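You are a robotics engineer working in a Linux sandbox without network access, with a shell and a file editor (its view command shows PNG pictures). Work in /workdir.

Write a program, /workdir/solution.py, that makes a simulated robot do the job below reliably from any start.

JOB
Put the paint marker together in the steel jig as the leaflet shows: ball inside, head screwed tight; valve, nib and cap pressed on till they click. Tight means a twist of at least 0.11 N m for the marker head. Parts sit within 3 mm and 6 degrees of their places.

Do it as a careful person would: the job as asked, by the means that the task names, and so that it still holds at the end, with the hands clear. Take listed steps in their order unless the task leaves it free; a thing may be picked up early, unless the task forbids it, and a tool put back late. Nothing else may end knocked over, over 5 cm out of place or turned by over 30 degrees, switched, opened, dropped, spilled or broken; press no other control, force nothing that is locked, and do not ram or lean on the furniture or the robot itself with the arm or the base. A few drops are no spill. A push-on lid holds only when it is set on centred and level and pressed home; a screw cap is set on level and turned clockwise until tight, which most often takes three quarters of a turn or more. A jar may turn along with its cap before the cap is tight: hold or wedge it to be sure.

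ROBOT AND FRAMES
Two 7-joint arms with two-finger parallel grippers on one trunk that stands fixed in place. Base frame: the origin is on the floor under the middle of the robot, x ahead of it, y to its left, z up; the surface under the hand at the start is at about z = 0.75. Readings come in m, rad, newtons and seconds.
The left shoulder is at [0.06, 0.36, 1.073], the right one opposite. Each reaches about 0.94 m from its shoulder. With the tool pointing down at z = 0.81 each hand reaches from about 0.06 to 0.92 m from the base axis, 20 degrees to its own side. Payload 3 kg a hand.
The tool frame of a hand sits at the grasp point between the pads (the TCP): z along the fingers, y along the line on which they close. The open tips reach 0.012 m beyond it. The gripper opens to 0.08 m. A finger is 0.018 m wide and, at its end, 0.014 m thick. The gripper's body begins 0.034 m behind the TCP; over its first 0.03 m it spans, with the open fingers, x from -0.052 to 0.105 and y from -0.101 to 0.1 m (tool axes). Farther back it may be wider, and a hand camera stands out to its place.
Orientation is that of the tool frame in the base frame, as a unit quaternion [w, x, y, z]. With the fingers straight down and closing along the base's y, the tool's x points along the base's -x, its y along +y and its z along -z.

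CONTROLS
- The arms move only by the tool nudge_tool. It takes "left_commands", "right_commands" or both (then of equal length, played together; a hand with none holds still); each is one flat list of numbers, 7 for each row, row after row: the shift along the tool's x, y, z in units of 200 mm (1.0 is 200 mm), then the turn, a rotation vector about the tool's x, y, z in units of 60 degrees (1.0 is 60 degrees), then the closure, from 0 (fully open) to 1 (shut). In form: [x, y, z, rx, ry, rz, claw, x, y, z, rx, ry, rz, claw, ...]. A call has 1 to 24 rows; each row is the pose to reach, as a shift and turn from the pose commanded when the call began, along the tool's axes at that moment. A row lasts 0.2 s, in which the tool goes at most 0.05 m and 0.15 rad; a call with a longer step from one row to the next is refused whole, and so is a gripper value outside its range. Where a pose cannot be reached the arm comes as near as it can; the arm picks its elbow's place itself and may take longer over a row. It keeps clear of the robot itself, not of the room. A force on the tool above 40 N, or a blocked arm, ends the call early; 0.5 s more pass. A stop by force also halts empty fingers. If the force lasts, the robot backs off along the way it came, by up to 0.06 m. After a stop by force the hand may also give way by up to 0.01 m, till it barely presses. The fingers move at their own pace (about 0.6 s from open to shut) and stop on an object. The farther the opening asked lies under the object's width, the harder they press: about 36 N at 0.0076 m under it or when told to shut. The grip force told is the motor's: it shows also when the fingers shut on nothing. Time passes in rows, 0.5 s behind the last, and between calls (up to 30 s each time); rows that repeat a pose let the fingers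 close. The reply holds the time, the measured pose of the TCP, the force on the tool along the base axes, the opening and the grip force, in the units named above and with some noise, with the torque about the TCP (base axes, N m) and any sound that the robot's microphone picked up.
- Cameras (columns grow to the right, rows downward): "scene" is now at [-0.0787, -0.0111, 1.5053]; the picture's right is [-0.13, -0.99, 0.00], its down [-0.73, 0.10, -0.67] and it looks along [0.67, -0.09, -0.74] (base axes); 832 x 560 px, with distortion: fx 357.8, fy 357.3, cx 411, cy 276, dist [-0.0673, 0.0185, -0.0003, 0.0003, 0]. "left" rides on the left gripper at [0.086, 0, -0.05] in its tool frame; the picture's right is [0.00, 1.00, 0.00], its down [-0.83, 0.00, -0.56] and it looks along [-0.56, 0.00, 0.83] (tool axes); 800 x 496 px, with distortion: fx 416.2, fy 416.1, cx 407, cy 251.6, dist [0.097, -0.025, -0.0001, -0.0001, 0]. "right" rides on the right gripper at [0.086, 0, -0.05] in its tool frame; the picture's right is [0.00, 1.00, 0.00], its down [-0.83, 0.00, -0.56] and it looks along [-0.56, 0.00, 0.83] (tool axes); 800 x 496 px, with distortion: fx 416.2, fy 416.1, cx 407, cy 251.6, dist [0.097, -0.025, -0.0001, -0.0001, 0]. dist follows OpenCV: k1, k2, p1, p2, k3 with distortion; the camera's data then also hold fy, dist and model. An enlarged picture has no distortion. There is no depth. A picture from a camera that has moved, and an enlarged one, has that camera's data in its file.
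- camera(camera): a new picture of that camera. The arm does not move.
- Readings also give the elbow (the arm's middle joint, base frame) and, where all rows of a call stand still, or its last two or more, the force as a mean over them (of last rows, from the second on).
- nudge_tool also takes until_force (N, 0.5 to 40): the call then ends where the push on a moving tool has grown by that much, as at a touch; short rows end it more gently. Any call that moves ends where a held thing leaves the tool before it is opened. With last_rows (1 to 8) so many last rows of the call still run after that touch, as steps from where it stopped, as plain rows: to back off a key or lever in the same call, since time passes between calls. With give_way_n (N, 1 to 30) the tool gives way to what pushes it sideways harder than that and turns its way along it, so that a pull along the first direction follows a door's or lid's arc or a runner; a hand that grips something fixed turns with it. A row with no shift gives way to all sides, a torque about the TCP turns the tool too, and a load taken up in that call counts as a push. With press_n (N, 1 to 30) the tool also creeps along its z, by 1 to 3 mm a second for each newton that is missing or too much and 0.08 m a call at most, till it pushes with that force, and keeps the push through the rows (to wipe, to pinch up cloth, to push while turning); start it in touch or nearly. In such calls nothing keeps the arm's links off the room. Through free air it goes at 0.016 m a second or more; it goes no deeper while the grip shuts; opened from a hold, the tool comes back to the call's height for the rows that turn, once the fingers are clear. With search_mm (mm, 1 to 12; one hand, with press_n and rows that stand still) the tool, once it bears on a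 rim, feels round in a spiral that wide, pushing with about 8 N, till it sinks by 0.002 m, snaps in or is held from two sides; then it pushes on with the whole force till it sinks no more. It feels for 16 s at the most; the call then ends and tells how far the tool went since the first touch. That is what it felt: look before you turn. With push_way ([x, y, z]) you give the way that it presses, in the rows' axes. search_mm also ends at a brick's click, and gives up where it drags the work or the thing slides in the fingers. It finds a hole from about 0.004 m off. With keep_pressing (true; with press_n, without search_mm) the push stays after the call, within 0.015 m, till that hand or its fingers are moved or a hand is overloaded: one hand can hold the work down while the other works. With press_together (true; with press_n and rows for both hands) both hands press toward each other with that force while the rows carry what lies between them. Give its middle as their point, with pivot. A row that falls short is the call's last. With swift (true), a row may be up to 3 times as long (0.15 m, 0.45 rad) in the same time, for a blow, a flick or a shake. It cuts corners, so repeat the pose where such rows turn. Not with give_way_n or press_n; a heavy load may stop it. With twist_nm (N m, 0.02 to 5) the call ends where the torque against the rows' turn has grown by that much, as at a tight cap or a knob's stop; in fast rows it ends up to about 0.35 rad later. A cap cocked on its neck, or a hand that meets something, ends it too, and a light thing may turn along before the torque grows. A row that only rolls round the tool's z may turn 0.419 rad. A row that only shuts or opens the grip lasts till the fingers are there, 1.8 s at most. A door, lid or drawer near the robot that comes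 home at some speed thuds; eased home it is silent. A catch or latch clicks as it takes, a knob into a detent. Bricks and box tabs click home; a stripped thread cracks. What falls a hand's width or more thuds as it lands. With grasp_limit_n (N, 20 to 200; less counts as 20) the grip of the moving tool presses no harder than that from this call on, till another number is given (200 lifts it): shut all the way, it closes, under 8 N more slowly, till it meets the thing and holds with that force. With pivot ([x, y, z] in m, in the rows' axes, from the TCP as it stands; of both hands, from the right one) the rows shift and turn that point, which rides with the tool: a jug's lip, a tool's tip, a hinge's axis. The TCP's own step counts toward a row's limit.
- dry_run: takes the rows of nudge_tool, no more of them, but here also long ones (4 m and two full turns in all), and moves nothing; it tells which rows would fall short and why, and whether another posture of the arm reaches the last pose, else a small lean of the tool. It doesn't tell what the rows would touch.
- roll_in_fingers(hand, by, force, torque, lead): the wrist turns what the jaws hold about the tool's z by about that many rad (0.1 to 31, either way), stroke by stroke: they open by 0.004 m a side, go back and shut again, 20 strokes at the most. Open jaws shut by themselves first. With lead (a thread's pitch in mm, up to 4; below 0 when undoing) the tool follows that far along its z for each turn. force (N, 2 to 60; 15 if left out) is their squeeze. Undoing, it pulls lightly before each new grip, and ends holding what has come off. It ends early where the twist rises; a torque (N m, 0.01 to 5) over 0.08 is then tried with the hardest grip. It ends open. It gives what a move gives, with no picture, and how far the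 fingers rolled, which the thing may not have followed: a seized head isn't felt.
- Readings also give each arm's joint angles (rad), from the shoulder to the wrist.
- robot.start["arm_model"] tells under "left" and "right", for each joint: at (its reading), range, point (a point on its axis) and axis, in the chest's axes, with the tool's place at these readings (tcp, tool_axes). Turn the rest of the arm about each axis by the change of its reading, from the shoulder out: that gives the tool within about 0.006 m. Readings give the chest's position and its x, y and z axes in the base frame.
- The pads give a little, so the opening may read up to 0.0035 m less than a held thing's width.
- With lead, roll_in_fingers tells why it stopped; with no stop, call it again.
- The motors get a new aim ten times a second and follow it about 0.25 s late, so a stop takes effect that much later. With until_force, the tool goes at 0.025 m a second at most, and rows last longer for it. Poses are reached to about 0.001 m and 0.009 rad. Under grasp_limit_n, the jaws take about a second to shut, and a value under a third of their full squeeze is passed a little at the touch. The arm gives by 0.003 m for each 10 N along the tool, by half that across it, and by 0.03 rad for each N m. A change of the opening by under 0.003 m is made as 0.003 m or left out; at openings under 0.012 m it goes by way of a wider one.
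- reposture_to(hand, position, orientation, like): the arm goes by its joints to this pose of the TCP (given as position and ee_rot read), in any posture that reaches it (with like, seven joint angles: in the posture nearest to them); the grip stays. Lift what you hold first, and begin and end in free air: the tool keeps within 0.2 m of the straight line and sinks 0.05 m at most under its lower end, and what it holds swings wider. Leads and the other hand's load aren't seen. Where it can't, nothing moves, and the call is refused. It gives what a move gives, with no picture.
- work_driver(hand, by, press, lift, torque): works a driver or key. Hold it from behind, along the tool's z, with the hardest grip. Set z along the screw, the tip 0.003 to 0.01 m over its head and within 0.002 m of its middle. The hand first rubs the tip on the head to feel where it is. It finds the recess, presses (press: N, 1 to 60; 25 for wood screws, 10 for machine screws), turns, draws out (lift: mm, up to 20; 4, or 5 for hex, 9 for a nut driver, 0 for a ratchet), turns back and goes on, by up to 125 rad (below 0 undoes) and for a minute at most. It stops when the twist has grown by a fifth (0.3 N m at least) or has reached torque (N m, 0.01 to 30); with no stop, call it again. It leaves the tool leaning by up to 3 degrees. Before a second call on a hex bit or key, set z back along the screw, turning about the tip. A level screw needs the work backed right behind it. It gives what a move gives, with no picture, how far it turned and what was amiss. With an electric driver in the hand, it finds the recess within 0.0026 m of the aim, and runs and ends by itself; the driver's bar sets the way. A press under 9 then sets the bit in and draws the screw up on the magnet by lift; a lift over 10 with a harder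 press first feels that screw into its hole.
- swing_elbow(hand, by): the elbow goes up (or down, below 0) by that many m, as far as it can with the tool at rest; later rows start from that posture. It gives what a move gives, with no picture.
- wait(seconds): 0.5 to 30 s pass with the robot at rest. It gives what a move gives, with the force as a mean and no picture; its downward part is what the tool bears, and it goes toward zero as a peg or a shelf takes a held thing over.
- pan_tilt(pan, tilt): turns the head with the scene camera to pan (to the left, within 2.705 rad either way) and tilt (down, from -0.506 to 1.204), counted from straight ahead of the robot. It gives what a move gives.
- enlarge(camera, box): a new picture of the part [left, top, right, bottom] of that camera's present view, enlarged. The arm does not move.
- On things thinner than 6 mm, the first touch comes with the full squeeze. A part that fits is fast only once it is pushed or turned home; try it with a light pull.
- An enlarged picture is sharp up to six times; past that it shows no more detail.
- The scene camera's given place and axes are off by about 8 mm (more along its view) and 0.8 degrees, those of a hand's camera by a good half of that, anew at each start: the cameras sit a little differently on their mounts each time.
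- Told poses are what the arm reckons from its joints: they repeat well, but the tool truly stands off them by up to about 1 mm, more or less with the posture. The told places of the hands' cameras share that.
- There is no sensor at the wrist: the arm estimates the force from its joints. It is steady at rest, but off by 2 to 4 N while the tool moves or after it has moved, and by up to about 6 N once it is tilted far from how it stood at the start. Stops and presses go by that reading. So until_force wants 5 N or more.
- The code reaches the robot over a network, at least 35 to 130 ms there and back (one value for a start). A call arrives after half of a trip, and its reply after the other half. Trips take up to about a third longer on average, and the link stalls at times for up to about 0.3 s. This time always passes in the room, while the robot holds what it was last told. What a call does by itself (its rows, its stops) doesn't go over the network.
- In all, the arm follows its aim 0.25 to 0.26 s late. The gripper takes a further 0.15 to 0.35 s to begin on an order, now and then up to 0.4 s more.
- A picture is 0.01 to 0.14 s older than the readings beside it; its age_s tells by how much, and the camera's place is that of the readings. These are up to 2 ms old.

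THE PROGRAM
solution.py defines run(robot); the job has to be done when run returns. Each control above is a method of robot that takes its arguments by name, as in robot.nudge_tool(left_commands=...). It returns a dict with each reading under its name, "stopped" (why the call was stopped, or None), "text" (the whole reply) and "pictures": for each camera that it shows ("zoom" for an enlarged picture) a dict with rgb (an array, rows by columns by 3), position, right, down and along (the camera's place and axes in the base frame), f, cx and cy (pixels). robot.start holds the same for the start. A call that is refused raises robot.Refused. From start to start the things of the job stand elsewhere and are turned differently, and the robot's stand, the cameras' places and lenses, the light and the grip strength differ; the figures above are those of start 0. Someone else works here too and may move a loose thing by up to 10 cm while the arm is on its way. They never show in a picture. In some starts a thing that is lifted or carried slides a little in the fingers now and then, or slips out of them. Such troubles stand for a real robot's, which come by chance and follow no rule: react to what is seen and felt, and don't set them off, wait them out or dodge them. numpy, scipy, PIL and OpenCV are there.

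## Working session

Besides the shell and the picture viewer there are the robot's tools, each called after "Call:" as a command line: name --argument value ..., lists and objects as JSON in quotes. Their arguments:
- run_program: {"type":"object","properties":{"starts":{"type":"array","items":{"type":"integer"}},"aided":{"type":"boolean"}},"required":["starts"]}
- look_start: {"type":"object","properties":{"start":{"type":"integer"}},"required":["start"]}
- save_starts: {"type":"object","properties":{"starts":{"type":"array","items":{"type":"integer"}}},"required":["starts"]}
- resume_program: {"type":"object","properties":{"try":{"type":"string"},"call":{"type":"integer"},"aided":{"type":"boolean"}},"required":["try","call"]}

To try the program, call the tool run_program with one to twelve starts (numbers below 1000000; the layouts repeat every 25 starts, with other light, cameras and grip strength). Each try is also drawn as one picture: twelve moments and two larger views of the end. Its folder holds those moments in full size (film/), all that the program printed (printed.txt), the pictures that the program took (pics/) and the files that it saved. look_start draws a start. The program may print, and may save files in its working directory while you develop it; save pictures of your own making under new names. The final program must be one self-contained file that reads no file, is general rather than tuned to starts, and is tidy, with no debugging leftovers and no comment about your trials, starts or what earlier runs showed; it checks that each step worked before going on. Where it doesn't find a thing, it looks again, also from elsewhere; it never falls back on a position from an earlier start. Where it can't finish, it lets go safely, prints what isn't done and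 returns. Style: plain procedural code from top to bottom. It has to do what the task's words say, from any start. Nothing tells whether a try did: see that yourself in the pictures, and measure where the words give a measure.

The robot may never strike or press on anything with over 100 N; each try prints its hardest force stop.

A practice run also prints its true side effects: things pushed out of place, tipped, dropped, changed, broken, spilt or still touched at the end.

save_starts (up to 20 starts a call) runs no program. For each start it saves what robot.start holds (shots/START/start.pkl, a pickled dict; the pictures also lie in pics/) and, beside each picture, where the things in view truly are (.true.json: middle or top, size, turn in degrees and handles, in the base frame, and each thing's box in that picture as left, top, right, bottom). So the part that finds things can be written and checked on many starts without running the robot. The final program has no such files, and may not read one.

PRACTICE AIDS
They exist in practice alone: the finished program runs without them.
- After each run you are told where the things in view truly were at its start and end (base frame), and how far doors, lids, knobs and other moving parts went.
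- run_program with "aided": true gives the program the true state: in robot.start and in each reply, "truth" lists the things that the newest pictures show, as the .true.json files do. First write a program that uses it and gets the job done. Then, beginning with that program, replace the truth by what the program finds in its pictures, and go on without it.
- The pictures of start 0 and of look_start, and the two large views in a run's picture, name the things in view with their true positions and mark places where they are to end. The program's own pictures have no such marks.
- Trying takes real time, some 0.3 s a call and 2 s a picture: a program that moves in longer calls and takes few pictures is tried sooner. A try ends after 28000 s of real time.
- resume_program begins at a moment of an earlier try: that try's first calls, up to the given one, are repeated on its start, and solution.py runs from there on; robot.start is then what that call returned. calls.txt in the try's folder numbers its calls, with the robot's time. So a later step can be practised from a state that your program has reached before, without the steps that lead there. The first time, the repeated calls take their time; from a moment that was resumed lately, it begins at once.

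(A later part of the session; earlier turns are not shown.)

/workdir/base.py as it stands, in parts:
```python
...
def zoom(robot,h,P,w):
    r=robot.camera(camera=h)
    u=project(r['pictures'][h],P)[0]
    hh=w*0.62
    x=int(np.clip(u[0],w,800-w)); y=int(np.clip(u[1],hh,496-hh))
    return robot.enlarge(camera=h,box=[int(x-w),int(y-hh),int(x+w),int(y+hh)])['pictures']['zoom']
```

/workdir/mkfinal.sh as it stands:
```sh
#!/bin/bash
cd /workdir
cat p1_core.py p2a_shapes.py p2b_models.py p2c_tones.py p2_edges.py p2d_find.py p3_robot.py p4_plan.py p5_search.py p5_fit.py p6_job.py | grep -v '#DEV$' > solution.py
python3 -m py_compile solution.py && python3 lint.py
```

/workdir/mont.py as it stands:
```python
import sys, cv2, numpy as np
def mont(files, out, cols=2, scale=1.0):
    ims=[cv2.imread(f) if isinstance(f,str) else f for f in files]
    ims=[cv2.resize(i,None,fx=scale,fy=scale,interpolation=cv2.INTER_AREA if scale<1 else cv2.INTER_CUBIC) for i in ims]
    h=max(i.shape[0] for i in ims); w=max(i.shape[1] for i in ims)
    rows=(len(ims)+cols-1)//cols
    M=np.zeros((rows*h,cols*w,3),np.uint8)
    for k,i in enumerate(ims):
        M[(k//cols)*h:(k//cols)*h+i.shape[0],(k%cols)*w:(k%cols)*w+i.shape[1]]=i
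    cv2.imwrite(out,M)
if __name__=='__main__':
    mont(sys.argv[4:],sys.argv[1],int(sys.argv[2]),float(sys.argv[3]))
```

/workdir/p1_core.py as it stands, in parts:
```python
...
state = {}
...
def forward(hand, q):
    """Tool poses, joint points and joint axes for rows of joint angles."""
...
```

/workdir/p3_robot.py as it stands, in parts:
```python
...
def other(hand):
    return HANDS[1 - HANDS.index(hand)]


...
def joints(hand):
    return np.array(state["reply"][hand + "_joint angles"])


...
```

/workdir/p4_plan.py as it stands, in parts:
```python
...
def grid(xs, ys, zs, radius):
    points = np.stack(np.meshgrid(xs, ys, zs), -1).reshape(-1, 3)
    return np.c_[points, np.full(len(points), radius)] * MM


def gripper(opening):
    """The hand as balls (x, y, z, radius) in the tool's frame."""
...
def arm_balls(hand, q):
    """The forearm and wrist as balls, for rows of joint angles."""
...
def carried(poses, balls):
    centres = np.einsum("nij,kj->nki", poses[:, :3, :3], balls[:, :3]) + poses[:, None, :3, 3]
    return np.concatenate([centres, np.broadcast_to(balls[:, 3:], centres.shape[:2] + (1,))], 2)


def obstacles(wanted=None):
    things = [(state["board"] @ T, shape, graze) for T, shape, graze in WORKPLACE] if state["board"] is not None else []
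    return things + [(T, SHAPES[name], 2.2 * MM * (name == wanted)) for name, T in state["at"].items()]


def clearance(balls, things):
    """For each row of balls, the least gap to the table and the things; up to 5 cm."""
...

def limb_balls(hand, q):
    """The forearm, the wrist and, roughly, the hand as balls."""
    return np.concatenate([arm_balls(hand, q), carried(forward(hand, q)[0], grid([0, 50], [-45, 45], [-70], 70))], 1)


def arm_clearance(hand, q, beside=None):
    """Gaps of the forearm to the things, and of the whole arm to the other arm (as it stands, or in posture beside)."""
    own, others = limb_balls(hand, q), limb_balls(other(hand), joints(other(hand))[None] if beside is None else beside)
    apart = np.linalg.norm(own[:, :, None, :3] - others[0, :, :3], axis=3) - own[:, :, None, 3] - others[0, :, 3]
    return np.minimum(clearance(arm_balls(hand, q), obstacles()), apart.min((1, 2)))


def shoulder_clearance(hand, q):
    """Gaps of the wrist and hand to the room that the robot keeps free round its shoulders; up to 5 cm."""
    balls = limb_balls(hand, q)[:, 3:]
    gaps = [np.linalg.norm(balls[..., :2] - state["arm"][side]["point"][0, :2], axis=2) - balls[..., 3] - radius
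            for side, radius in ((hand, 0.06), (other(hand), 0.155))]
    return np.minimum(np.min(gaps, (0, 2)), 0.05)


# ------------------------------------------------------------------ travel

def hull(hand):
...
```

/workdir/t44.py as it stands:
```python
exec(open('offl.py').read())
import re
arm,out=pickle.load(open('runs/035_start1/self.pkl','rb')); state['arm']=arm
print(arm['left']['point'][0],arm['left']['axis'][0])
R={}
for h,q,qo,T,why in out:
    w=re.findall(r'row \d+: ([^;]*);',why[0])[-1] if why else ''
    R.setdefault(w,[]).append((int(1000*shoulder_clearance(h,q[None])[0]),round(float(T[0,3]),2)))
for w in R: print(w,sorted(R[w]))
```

```bash
cd /workdir && python3 - <<'EOF'
s=open('p4_plan.py').read()
a=s.index("def limb_balls"); b=s.index("# ------------------------------------------------------------------ travel")
s=s[:a]+'''def arm_clearance(hand, q, beside=None):
    """Gaps of the forearm to the things, and of the whole arm to the other arm (as it stands, or in posture beside)."""
    coarse = grid([0, 50], [-45, 45], [-70], 70)
    own, others = (np.concatenate([arm_balls(h, angles), carried(forward(h, angles)[0], coarse)], 1)
                   for h, angles in ((hand, q), (other(hand), joints(other(hand))[None] if beside is None else beside)))
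    apart = np.linalg.norm(own[:, :, None, :3] - others[0, :, :3], axis=3) - own[:, :, None, 3] - others[0, :, 3]
    return np.minimum(clearance(own[:, :-len(coarse)], obstacles()), apart.min((1, 2)))


def shoulder_clearance(hand, q):
    """Gaps of the wrist and hand to the room that the robot keeps free round its shoulders."""
    balls = np.concatenate([arm_balls(hand, q)[:, 3:], carried(forward(hand, q)[0], gripper(0.08))], 1)
    return np.min([np.linalg.norm(balls[..., :2] - state["arm"][side]["point"][0, :2], axis=2) - balls[..., 3] - radius
                   for side, radius in ((hand, 0.06), (other(hand), 0.16))], (0, 2))


'''+s[b:]
open('p4_plan.py','w').write(s)
EOF
python3 t44.py; nproc; sed -n 1,40p t18.py; (for i in 0 1 2 3; do OMP_NUM_THREADS=1 timeout 560 python3 t38.py $((i*8)) $((i*8+8)) > tmp/t38_$i.txt 2>&1 & done; wait); cat tmp/t38_?.txt | cut -c1-200
```

```text
[0.06 0.36 1.07] [ 0.  0. -1.]
the arm would meet the other arm [(-91, 0.22), (-85, 0.24), (-84, 0.24), (-84, 0.24), (-82, 0.24), (-80, 0.23), (-51, 0.23), (-50, 0.24), (-49, 0.24), (-48, 0.24), (-40, 0.32), (-40, 0.32), (-39, 0.32), (-37, 0.32), (-30, 0.09), (-30, 0.35), (-30, 0.35), (-29, 0.09), (-15, 0.34), (-15, 0.34), (-15, 0.34), (-14, 0.34), (-7, 0.32), (-7, 0.32), (-6, 0.13), (-5, 0.14)]
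 [(-85, 0.05), (-84, 0.05), (-45, 0.05), (-43, 0.05), (-41, 0.05), (-40, 0.05), (-33, 0.05), (-33, 0.05), (22, 0.02), (24, 0.02), (25, 0.02), (26, 0.02), (67, 0.02), (68, 0.02), (68, 0.02), (68, 0.02)]
the arm would meet the robot's body [(-44, 0.26), (-43, 0.26), (-43, 0.31), (-43, 0.31), (40, 0.11), (41, 0.11), (41, 0.11), (41, 0.11), (76, 0.08), (76, 0.08)]
joint 2, 4 at its end (1 is at the shoulder) [(-10, 0.26), (3, 0.15), (4, 0.15), (7, 0.15), (7, 0.15)]
joint 4 at its end (1 is at the shoulder) [(-16, 0.27)]
2
exec(open('offl.py').read())
import sys
from multiprocessing import Pool
log=[]
def move_aside(n):
    w=choose_loose(n); state['at'].pop(n); options=placings(n,w)
    for option in options[:24:4]:
        option["cost"] += (in_its_turn(n,settled(n,option["part"]),choose) or {"total": 20})["total"] - 30
    p=min(options,key=lambda o:o['cost']); state['at'][n]=settled(n,p['part'])
    log.append('MOVE %s %s %s%s %.1f/%.1f up%.1f'%(n,w['hand'][0],','.join(str(x) for x in w['kind'][1:]),'' if np.allclose(w['grasp'],w['approach']) else ' SKEW',w['cost'],w['total'],p['part'][2,2]))
def push_aside(n):
    w=choose_push(n)
    if w is None: log.append('%s STUCK'%n); return
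    state['at'][n]=shift(0.9*w['sweep'])@state['at'][n]; log.append('PUSH %s %.1f'%(n,w['total']))
def job(d):
    offline(d+'/s0.pkl'); log.clear(); truthful(); t0=time.time()
    for n in list(HOLD)[1:]:
        for k in range(4):
            if not badly_placed(n): break
            log.append('BAD')
            make_room(n)
    for n in HOLD:
        for k in range(4):
            w=choose(n)
            if w: log.append('%s %s%d %.1f'%(n[:3],w['hand'][0],w['kind'][1],w['total'])); break
            make_room(n)
        state['at'].pop(n)
        if n=='barrel': state['at']['marker']=seat('barrel',0)
        state['done']=list(HOLD)[:list(HOLD).index(n)+1]; model_marker(state['done'])
    return 'L%d '%(int(d.split('start')[1])%25)+'|'.join(log)+' %.0fs'%(time.time()-t0)
if __name__=='__main__':
    ds=sys.argv[1:] or sorted({int(d.split('start')[1].split('/')[0])%25:d[:-7] for d in sorted(glob.glob('runs/02[2-5]_start*/s0.pkl'))}.values(),key=lambda d:int(d.split('start')[1])%25)
    with Pool(2) as P:
        for l in P.imap(job,ds): print(l,flush=True)
OK 0 worst 5.8 bar 1.5|bal 1.8|MOVE valve l 105,2.5,0 3.1/3.9 up0.0|val 2.6|rin 1.9|hea 5.8|nib 3.1|cap 2.0 89s
OK 1 worst 3.4 MOVE barrel r 75,0,0 1.4/2.1 up1.0|bar 1.3|bal 2.4|val 1.8|rin 1.8|hea 2.0|nib 3.4|cap 2.2 80s
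OK 2 worst 3.4 MOVE head l -90,0,0 1.2/1.9 up0.0|MOVE cap l -90,0,0 1.2/1.9 up0.0|bar 1.3|bal 1.8|val 2.4|rin 1.7|hea 2.1|nib 3.4|cap 2.0 132s
OK 3 worst 3.4 MOVE barrel r -105,0,90 1.2/3.5 up0.0|bar 2.8|bal 1.8|val 1.8|rin 1.7|hea 2.9|nib 3.4|cap 3.1 62s
OK 4 worst 2.7 MOVE head r 60,0,0 1.4/1.6 up1.0|bar 1.7|bal 1.8|val 1.8|rin 1.7|hea 1.3|MOVE nib l ends,5 2.2/3.0 up0.0|nib 2.7|cap 2.1 93s
OK 5 worst 3.1 bar 1.4|bal 1.8|MOVE valve r 105,5,0 SKEW 2.7/3.5 up0.0|val 2.4|rin 2.3|hea 2.0|nib 2.9|cap 3.1 62s
OK 8 worst 3.0 MOVE head l -90,0,0 1.2/1.9 up0.0|MOVE nib l -90,-2.5,0 1.5/2.4 up0.0|MOVE barrel r 105,0,90 1.3/3.6 up0.0|bar 2.2|bal 1.8|val 1.8|rin 2.6|hea 1.9|nib 2.6|cap 3.0 147s
OK 9 worst 4.7 bar 2.1|bal 1.8|val 1.8|rin 3.2|hea 2.5|nib 4.7|cap 2.0 47s
OK 16 worst 3.1 MOVE cap l 105,2.5,0 1.4/2.2 up0.0|MOVE head l 90,0,0 1.2/1.9 up0.0|MOVE barrel r 75,0,0 2.4/3.7 up1.0|bar 1.3|bal 1.8|val 1.8|rin 1.7|hea 1.9|nib 3.1|cap 2.1 258s
OK 17 worst 5.3 bar 1.6|bal 1.8|val 5.3|rin 1.7|hea 3.4|MOVE nib l -45,-7.5,0 SKEW 3.0/3.4 up1.0|nib 1.4|cap 2.0 142s
OK 18 worst 2.6 MOVE barrel r 120,0,90 1.3/3.7 up0.0|bar 2.3|bal 1.8|val 1.8|rin 1.7|hea 2.1|MOVE nib r 105,2.5,0 1.5/2.6 up0.0|nib 2.6|cap 2.0 55s
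OK 24 worst 2.7 MOVE barrel r 75,0,0 1.2/1.6 up1.0|bar 1.3|bal 1.8|val 1.8|rin 1.7|hea 2.2|MOVE nib l ends,5 2.2/2.9 up0.0|nib 2.7|cap 2.4 134s
OK 25 worst 3.2 bar 1.4|bal 1.9|val 1.8|rin 1.7|hea 3.2|MOVE nib l ends,5 2.2/2.9 up0.0|nib 2.6|cap 2.9 94s
OK 26 worst 3.1 bar 1.4|bal 1.8|val 3.1|rin 1.8|hea 2.2|MOVE nib l 90,2.5,0 1.5/2.4 up0.0|nib 2.6|cap 2.0 96s
OK 27 worst 2.6 bar 1.5|bal 1.8|val 1.9|rin 1.7|hea 2.1|MOVE nib l 90,2.5,0 1.5/2.4 up0.0|nib 2.6|cap 2.3 94s
OK 28 worst 2.8 bar 1.7|bal 2.2|val 2.2|rin 2.1|hea 2.2|MOVE nib r 90,2.5,0 1.7/2.5 up0.0|nib 2.8|cap 1.9 47s
OK 29 worst 2.7 MOVE nib l 90,2.5,0 1.8/2.7 up0.0|bar 1.4|bal 1.8|val 1.8|rin 1.7|MOVE head r ends,7 2.2/3.0 up0.0|hea 2.0|nib 2.7|cap 2.3 77s
```

```bash
cd /workdir && pgrep -af t38.py; grep -n "shoulder_clearance" p*.py; grep -n "range(18)\|attempt % 3" p6_job.py; cat tmp/t38_?.txt | awk '{print $1}' | sort | uniq -c; ./mkfinal.sh; wc -l solution.py; grep -c "DEV\|pickle\|open(" solution.py; grep -n "print(" solution.py; mkdir -p bak4 && cp p*.py solution.py bak4/
```

```text
p4_plan.py:85:def shoulder_clearance(hand, q):
p4_plan.py:258:    gaps = np.minimum(clearance(arm_balls(hand, q), obstacles()), shoulder_clearance(hand, q_before))
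456:    for attempt in range(18):
461:            if not put_on(name, attempt % 3 == 0):
     17 OK
unused top: []
jig_edges unused {'T', 'view'} undefined  shadows 
order unused  undefined {'refusal'} shadows 
finger_edges unused {'T', 'reach'} undefined  shadows 
board_edges unused {'T', 'reach', 'view'} undefined  shadows 
1934 lines; over 120: []
1933 solution.py
0
1478:        print("The %s slipped out of the fingers." % state["held"].pop(hand)[0])
1933:    print("Not done: " + ", ".join(left) + "." if left else "The marker is put together.")
```

Call:
run_program --starts '[1012,1013,1014,1015,1016,1017,1018,1019,1020,1021,1022,1023]'

```text
start 1012: the program ran to its end; ended at 912 s after 586 calls; force stops 0; side effects: none; picture: runs/036_start1012/film.png
truly, at the start (base frame, m): steel jig middle [0.624, -0.184, 0.776], turned -113.0 degrees; marker barrel middle [0.73, -0.13, 0.807], turned 149.0 degrees; mixing ball middle [0.646, -0.095, 0.764], turned -116.0 degrees; yellow flow ring middle [0.491, -0.08, 0.762], turned -49.0 degrees; marker valve middle [0.762, -0.08, 0.773], turned -180.0 degrees; marker head middle [0.641, -0.021, 0.774], turned 25.0 degrees; marker nib middle [0.525, -0.165, 0.765], turned 157.0 degrees; marker cap middle [0.355, -0.045, 0.765], turned -157.0 degrees; purple tape roll middle [0.468, -0.361, 0.772], turned 0.0 degrees; paint marker leaflet middle [0.65, -0.498, 0.883], turned -180.0 degrees; paint marker board middle [0.63, -0.1, 0.761], turned -180.0 degrees
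truly, at the end (base frame, m): steel jig middle [0.624, -0.184, 0.776], turned -114.0 degrees; marker barrel middle [0.625, -0.184, 0.819], turned -114.0 degrees; mixing ball middle [0.624, -0.184, 0.78], turned -40.0 degrees; yellow flow ring middle [0.625, -0.184, 0.876], turned 161.0 degrees; marker valve middle [0.625, -0.184, 0.87], turned -8.0 degrees; marker head middle [0.625, -0.184, 0.879], turned -9.0 degrees; marker nib middle [0.625, -0.184, 0.905], turned 3.0 degrees; marker cap middle [0.625, -0.184, 0.909], turned -113.0 degrees
The barrel slipped out of the fingers.
The marker is put together.

start 1013: the program ran to its end; ended at 1171 s after 708 calls; force stops 0; side effects: none; picture: runs/036_start1013/film.png
truly, at the start (base frame, m): steel jig middle [0.637, -0.009, 0.776], turned -168.0 degrees; marker barrel middle [0.618, 0.126, 0.807], turned -72.0 degrees; mixing ball middle [0.546, -0.025, 0.764], turned 175.0 degrees; yellow flow ring middle [0.505, 0.052, 0.762], turned -52.0 degrees; marker valve middle [0.777, 0.088, 0.772], turned -14.0 degrees; marker head middle [0.783, 0.036, 0.774], turned -45.0 degrees; marker nib middle [0.682, 0.082, 0.765], turned -103.0 degrees; marker cap middle [0.499, 0.107, 0.772], turned 33.0 degrees; purple tape roll middle [0.468, -0.211, 0.772], turned 0.0 degrees; paint marker leaflet middle [0.651, -0.351, 0.883], turned 179.0 degrees; paint marker board middle [0.63, 0.05, 0.761], turned 180.0 degrees
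truly, at the end (base frame, m): steel jig middle [0.637, -0.009, 0.776], turned -168.0 degrees; marker barrel middle [0.638, -0.01, 0.819], turned 12.0 degrees; mixing ball middle [0.637, -0.013, 0.78], turned 135.0 degrees; yellow flow ring middle [0.638, -0.009, 0.876], turned -175.0 degrees; marker valve middle [0.638, -0.01, 0.87], turned -91.0 degrees; marker head middle [0.638, -0.01, 0.879], turned 12.0 degrees; marker cap middle [0.638, -0.01, 0.909], turned 46.0 degrees
The nib slipped out of the fingers.
The cap slipped out of the fingers.
The marker is put together.

start 1014: the program ran to its end; ended at 970 s after 575 calls; force stops 0; side effects: none; picture: runs/036_start1014/film.png
truly, at the start (base frame, m): steel jig middle [0.68, 0.01, 0.776], turned -180.0 degrees; marker barrel middle [0.777, 0.047, 0.807], turned -172.0 degrees; mixing ball middle [0.707, 0.104, 0.764], turned 29.0 degrees; yellow flow ring middle [0.633, 0.135, 0.762], turned -37.0 degrees; marker valve middle [0.809, 0.113, 0.771], turned -67.0 degrees; marker head middle [0.583, 0.014, 0.774], turned -129.0 degrees; marker nib middle [0.739, 0.161, 0.758], turned 105.0 degrees; marker cap middle [0.552, 0.104, 0.772], turned 155.0 degrees; purple tape roll middle [0.518, -0.211, 0.772], turned 0.0 degrees; paint marker leaflet middle [0.7, -0.348, 0.883], turned -180.0 degrees; paint marker board middle [0.68, 0.05, 0.761], turned -180.0 degrees
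truly, at the end (base frame, m): steel jig middle [0.68, 0.01, 0.776], turned 180.0 degrees; marker barrel middle [0.68, 0.01, 0.819], turned -180.0 degrees; mixing ball middle [0.683, 0.011, 0.78], turned 170.0 degrees; yellow flow ring middle [0.68, 0.01, 0.876], turned -92.0 degrees; marker valve middle [0.68, 0.01, 0.87], turned -81.0 degrees; marker head middle [0.68, 0.01, 0.879], turned -74.0 degrees; marker nib middle [0.68, 0.01, 0.905], turned 17.0 degrees; marker cap middle [0.68, 0.01, 0.909], turned 47.0 degrees
The marker is put together.

start 1015: the program ran to its end; ended at 980 s after 607 calls; force stops 0; side effects: none; picture: runs/036_start1015/film.png
truly, at the start (base frame, m): steel jig middle [0.608, 0.026, 0.776], turned 22.0 degrees; marker barrel middle [0.741, 0.02, 0.807], turned -135.0 degrees; mixing ball middle [0.565, 0.139, 0.772], turned 170.0 degrees; yellow flow ring middle [0.764, 0.144, 0.762], turned 7.0 degrees; marker valve middle [0.519, 0.045, 0.771], turned -88.0 degrees; marker head middle [0.498, 0.176, 0.774], turned 83.0 degrees; marker nib middle [0.692, 0.117, 0.765], turned 87.0 degrees; marker cap middle [0.462, 0.117, 0.77], turned 180.0 degrees; paint marker leaflet middle [0.65, -0.298, 0.883], turned -180.0 degrees; purple tape roll middle [0.468, -0.161, 0.772], turned 0.0 degrees; paint marker board middle [0.63, 0.1, 0.761], turned 180.0 degrees
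truly, at the end (base frame, m): steel jig middle [0.609, 0.026, 0.776], turned 22.0 degrees; marker barrel middle [0.609, 0.026, 0.819], turned -158.0 degrees; mixing ball middle [0.612, 0.025, 0.78], turned -58.0 degrees; yellow flow ring middle [0.609, 0.027, 0.876], turned 90.0 degrees; marker valve middle [0.609, 0.026, 0.87], turned -18.0 degrees; marker head middle [0.609, 0.026, 0.879], turned 37.0 degrees; marker nib middle [0.609, 0.026, 0.905], turned 12.0 degrees; marker cap middle [0.609, 0.026, 0.909], turned 38.0 degrees
The marker is put together.

start 1016: the program ran to its end; ended at 1033 s after 628 calls; force stops 0; side effects: none; picture: runs/036_start1016/film.png
truly, at the start (base frame, m): steel jig middle [0.764, 0.022, 0.776], turned -164.0 degrees; marker barrel middle [0.646, 0.258, 0.764], turned -167.0 degrees; mixing ball middle [0.717, 0.184, 0.764], turned 51.0 degrees; yellow flow ring middle [0.608, 0.021, 0.762], turned 150.0 degrees; marker valve middle [0.705, 0.108, 0.771], turned 63.0 degrees; marker head middle [0.512, 0.202, 0.766], turned -6.0 degrees; marker nib middle [0.634, 0.083, 0.765], turned 69.0 degrees; marker cap middle [0.79, 0.118, 0.773], turned -143.0 degrees; purple tape roll middle [0.568, -0.161, 0.772], turned 0.0 degrees; paint marker leaflet middle [0.75, -0.298, 0.883], turned -180.0 degrees; paint marker board middle [0.73, 0.1, 0.761], turned -180.0 degrees
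truly, at the end (base frame, m): steel jig middle [0.764, 0.021, 0.776], turned -164.0 degrees; marker barrel middle [0.765, 0.021, 0.819], turned 17.0 degrees; mixing ball middle [0.768, 0.019, 0.78], turned -173.0 degrees; yellow flow ring middle [0.765, 0.022, 0.876], turned 158.0 degrees; marker valve middle [0.765, 0.021, 0.87], turned 51.0 degrees; marker head middle [0.765, 0.021, 0.879], turned -1.0 degrees; marker nib middle [0.765, 0.021, 0.905], turned -138.0 degrees; marker cap middle [0.765, 0.021, 0.909], turned -133.0 degrees
The valve slipped out of the fingers.
The marker is put together.

start 1017: the program ran to its end; ended at 958 s after 592 calls; force stops 0; side effects: none; picture: runs/036_start1017/film.png
truly, at the start (base frame, m): steel jig middle [0.702, -0.186, 0.776], turned -174.0 degrees; marker barrel middle [0.794, -0.171, 0.807], turned 10.0 degrees; mixing ball middle [0.684, -0.099, 0.764], turned -46.0 degrees; yellow flow ring middle [0.793, -0.021, 0.762], turned 4.0 degrees; marker valve middle [0.516, -0.156, 0.763], turned -24.0 degrees; marker head middle [0.657, 0.054, 0.766], turned -136.0 degrees; marker nib middle [0.6, -0.14, 0.765], turned 37.0 degrees; marker cap middle [0.474, -0.062, 0.765], turned -171.0 degrees; purple tape roll middle [0.518, -0.361, 0.772], turned 0.0 degrees; paint marker leaflet middle [0.7, -0.498, 0.883], turned -180.0 degrees; paint marker board middle [0.68, -0.1, 0.761], turned -180.0 degrees
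truly, at the end (base frame, m): steel jig middle [0.702, -0.186, 0.776], turned -174.0 degrees; marker barrel middle [0.703, -0.185, 0.819], turned 6.0 degrees; mixing ball middle [0.701, -0.187, 0.78], turned -91.0 degrees; yellow flow ring middle [0.703, -0.185, 0.876], turned 26.0 degrees; marker head middle [0.703, -0.185, 0.879], turned -93.0 degrees; marker nib middle [0.703, -0.185, 0.905], turned -42.0 degrees; marker cap middle [0.703, -0.185, 0.909], turned 89.0 degrees
The marker is put together.

start 1018: the program ran to its end; ended at 1140 s after 686 calls; force stops 0; side effects: none; picture: runs/036_start1018/film.png
truly, at the start (base frame, m): steel jig middle [0.761, -0.035, 0.776], turned 97.0 degrees; marker barrel middle [0.485, -0.031, 0.807], turned -32.0 degrees; yellow flow ring middle [0.663, 0.146, 0.759], turned 20.0 degrees; marker valve middle [0.816, 0.077, 0.761], turned -30.0 degrees; marker head middle [0.614, 0.099, 0.774], turned 162.0 degrees; marker nib middle [0.734, 0.047, 0.765], turned 49.0 degrees; marker cap middle [0.532, 0.104, 0.773], turned 4.0 degrees; paint marker leaflet middle [0.65, -0.348, 0.883], turned -180.0 degrees; purple tape roll middle [0.468, -0.211, 0.772], turned 0.0 degrees; paint marker board middle [0.63, 0.05, 0.761], turned 180.0 degrees
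truly, at the end (base frame, m): steel jig middle [0.761, -0.036, 0.776], turned 97.0 degrees; marker barrel middle [0.761, -0.036, 0.819], turned -83.0 degrees; yellow flow ring middle [0.761, -0.037, 0.875], turned -88.0 degrees; marker valve middle [0.761, -0.036, 0.87], turned 49.0 degrees; marker head middle [0.761, -0.036, 0.879], turned 141.0 degrees; marker nib middle [0.761, -0.036, 0.904], turned 161.0 degrees; marker cap middle [0.761, -0.036, 0.909], turned 170.0 degrees
The valve slipped out of the fingers.
The cap slipped out of the fingers.
The marker is put together.

start 1019: the program ran to its end; ended at 1101 s after 667 calls; force stops 0; side effects: none; picture: runs/036_start1019/film.png
truly, at the start (base frame, m): steel jig middle [0.68, -0.04, 0.776], turned -180.0 degrees; marker barrel middle [0.795, -0.144, 0.773], turned -74.0 degrees; mixing ball middle [0.613, 0.098, 0.756], turned -17.0 degrees; yellow flow ring middle [0.514, 0.063, 0.76], turned -91.0 degrees; marker valve middle [0.771, -0.001, 0.771], turned -72.0 degrees; marker head middle [0.584, -0.063, 0.774], turned -128.0 degrees; marker nib middle [0.692, 0.119, 0.757], turned -106.0 degrees; marker cap middle [0.662, 0.038, 0.773], turned 101.0 degrees; paint marker leaflet middle [0.7, -0.398, 0.883], turned -180.0 degrees; purple tape roll middle [0.518, -0.261, 0.772], turned 0.0 degrees; paint marker board middle [0.68, 0.0, 0.761], turned -180.0 degrees
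truly, at the end (base frame, m): steel jig middle [0.68, -0.041, 0.776], turned 180.0 degrees; marker barrel middle [0.68, -0.041, 0.819], turned 0.0 degrees; mixing ball middle [0.681, -0.039, 0.78], turned -79.0 degrees; yellow flow ring middle [0.68, -0.041, 0.876], turned -127.0 degrees; marker valve middle [0.68, -0.041, 0.87], turned -13.0 degrees; marker head middle [0.68, -0.041, 0.879], turned 151.0 degrees; marker nib middle [0.68, -0.041, 0.905], turned 151.0 degrees; marker cap middle [0.68, -0.041, 0.909], turned 124.0 degrees
The marker is put together.

start 1020: the program ran to its end; ended at 935 s after 558 calls; force stops 0; side effects: none; picture: runs/036_start1020/film.png
truly, at the start (base frame, m): steel jig middle [0.473, 0.028, 0.776], turned -153.0 degrees; marker barrel middle [0.773, -0.036, 0.807], turned -81.0 degrees; mixing ball middle [0.721, 0.024, 0.764], turned -98.0 degrees; yellow flow ring middle [0.539, 0.135, 0.762], turned 173.0 degrees; marker valve middle [0.662, 0.089, 0.771], turned 1.0 degrees; marker head middle [0.863, 0.2, 0.766], turned 42.0 degrees; marker nib middle [0.698, -0.07, 0.758], turned 92.0 degrees; marker cap middle [0.64, 0.139, 0.772], turned 54.0 degrees; paint marker leaflet middle [0.65, -0.348, 0.883], turned -180.0 degrees; purple tape roll middle [0.468, -0.211, 0.772], turned 0.0 degrees; paint marker board middle [0.63, 0.05, 0.761], turned 180.0 degrees
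truly, at the end (base frame, m): steel jig middle [0.471, 0.028, 0.775], turned -154.0 degrees; marker barrel middle [0.466, 0.028, 0.819], turned 26.0 degrees; mixing ball middle [0.467, 0.029, 0.779], turned 129.0 degrees; yellow flow ring middle [0.459, 0.028, 0.874], turned 130.0 degrees; marker valve middle [0.46, 0.028, 0.869], turned -152.0 degrees; marker head middle [0.459, 0.028, 0.878], turned 24.0 degrees; marker nib middle [0.456, 0.028, 0.903], turned -159.0 degrees; marker cap middle [0.456, 0.028, 0.907], turned -2.0 degrees
The marker is put together.

start 1021: the program ran to its end; ended at 1107 s after 670 calls; force stops 0; side effects: none; picture: runs/036_start1021/film.png
truly, at the start (base frame, m): steel jig middle [0.616, -0.119, 0.776], turned 51.0 degrees; marker barrel middle [0.856, -0.181, 0.764], turned -130.0 degrees; mixing ball middle [0.653, -0.013, 0.764], turned -130.0 degrees; yellow flow ring middle [0.61, -0.03, 0.762], turned 15.0 degrees; marker valve middle [0.772, 0.035, 0.771], turned 124.0 degrees; marker head middle [0.501, -0.13, 0.774], turned 59.0 degrees; marker nib middle [0.717, -0.071, 0.765], turned 123.0 degrees; marker cap middle [0.609, 0.032, 0.772], turned 9.0 degrees; paint marker leaflet middle [0.65, -0.448, 0.883], turned -180.0 degrees; paint marker board middle [0.63, -0.05, 0.761], turned -180.0 degrees; purple tape roll middle [0.468, -0.311, 0.772], turned 0.0 degrees
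truly, at the end (base frame, m): steel jig middle [0.616, -0.118, 0.776], turned 51.0 degrees; marker barrel middle [0.616, -0.118, 0.819], turned 51.0 degrees; mixing ball middle [0.616, -0.114, 0.78], turned 174.0 degrees; yellow flow ring middle [0.616, -0.118, 0.876], turned -135.0 degrees; marker valve middle [0.616, -0.118, 0.87], turned 114.0 degrees; marker head middle [0.616, -0.118, 0.879], turned -30.0 degrees; marker nib middle [0.616, -0.118, 0.905], turned 37.0 degrees; marker cap middle [0.616, -0.118, 0.909], turned -9.0 degrees
truly, parts that move: computer monitor power button slides from 0 (shut) to 4 (open) mm: -0 at the start, -0 to -0 on the way, -0 at the end
The marker is put together.

start 1022: the program ran to its end; ended at 857 s after 531 calls; force stops 0; side effects: none; picture: runs/036_start1022/film.png
truly, at the start (base frame, m): steel jig middle [0.603, -0.002, 0.776], turned 179.0 degrees; marker barrel middle [0.734, 0.006, 0.807], turned -32.0 degrees; mixing ball middle [0.479, 0.131, 0.764], turned -133.0 degrees; yellow flow ring middle [0.748, 0.114, 0.762], turned -96.0 degrees; marker valve middle [0.664, 0.096, 0.771], turned 1.0 degrees; marker head middle [0.425, 0.021, 0.766], turned -178.0 degrees; marker nib middle [0.715, 0.06, 0.765], turned -21.0 degrees; marker cap middle [0.524, 0.123, 0.772], turned 146.0 degrees; paint marker leaflet middle [0.65, -0.348, 0.883], turned -180.0 degrees; purple tape roll middle [0.468, -0.211, 0.772], turned 0.0 degrees; paint marker board middle [0.63, 0.05, 0.761], turned -180.0 degrees
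truly, at the end (base frame, m): steel jig middle [0.603, -0.002, 0.776], turned 179.0 degrees; marker barrel middle [0.603, -0.003, 0.819], turned -1.0 degrees; mixing ball middle [0.605, 0.0, 0.78], turned -105.0 degrees; yellow flow ring middle [0.603, -0.003, 0.876], turned -67.0 degrees; marker valve middle [0.603, -0.003, 0.87], turned 166.0 degrees; marker head middle [0.603, -0.003, 0.879], turned 160.0 degrees; marker nib middle [0.603, -0.003, 0.905], turned 40.0 degrees; marker cap middle [0.603, -0.003, 0.909], turned 21.0 degrees
The marker is put together.

start 1023: the program ran to its end; ended at 1078 s after 644 calls; force stops 0; side effects: none; picture: runs/036_start1023/film.png
truly, at the start (base frame, m): steel jig middle [0.649, -0.07, 0.776], turned 107.0 degrees; marker barrel middle [0.757, -0.046, 0.807], turned 10.0 degrees; mixing ball middle [0.731, 0.075, 0.764], turned -146.0 degrees; yellow flow ring middle [0.569, 0.098, 0.759], turned -124.0 degrees; marker valve middle [0.68, 0.101, 0.763], turned -151.0 degrees; marker head middle [0.558, -0.108, 0.767], turned -21.0 degrees; marker nib middle [0.625, 0.025, 0.765], turned 93.0 degrees; marker cap middle [0.505, 0.058, 0.773], turned 60.0 degrees; paint marker leaflet middle [0.65, -0.398, 0.883], turned -180.0 degrees; purple tape roll middle [0.468, -0.261, 0.772], turned 0.0 degrees; paint marker board middle [0.63, 0.0, 0.761], turned 180.0 degrees
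truly, at the end (base frame, m): steel jig middle [0.649, -0.07, 0.776], turned 107.0 degrees; marker barrel middle [0.65, -0.07, 0.819], turned 107.0 degrees; mixing ball middle [0.65, -0.072, 0.78], turned 106.0 degrees; yellow flow ring middle [0.65, -0.07, 0.876], turned -45.0 degrees; marker valve middle [0.65, -0.07, 0.87], turned -148.0 degrees; marker head middle [0.65, -0.07, 0.879], turned 165.0 degrees; marker nib middle [0.65, -0.07, 0.905], turned -18.0 degrees; marker cap middle [0.65, -0.07, 0.909], turned -82.0 degrees
The marker is put together.
```

```bash
cd /workdir && for s in 1013 1017 1018; do ls runs/036_start$s/pics/*.png | wc -l; done
cat > t45.py <<'EOF'
import sys,glob,cv2,numpy as np
from mont import mont
d,a,b,n=sys.argv[1],float(sys.argv[2]),float(sys.argv[3]),int(sys.argv[4])
F=sorted(glob.glob('runs/%s/pics/*zoom.png'%d)); F=F[int(a*len(F)):int(b*len(F))]
F=[F[int(i)] for i in np.linspace(0,len(F)-1,min(n,len(F)))]
I=[]
for f in F:
    im=cv2.imread(f); cv2.putText(im,f.split('/')[-1][:3],(10,60),0,2,(0,255,255),4); I.append(im)
mont(I,sys.argv[5],8,0.24)
EOF
python3 t45.py 036_start1013 0.72 1 56 tmp/a.png; python3 t45.py 036_start1018 0.2 0.5 56 tmp/b.png; python3 t45.py 036_start1017 0.35 0.7 56 tmp/c.png
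```

```text
165
124
158
```

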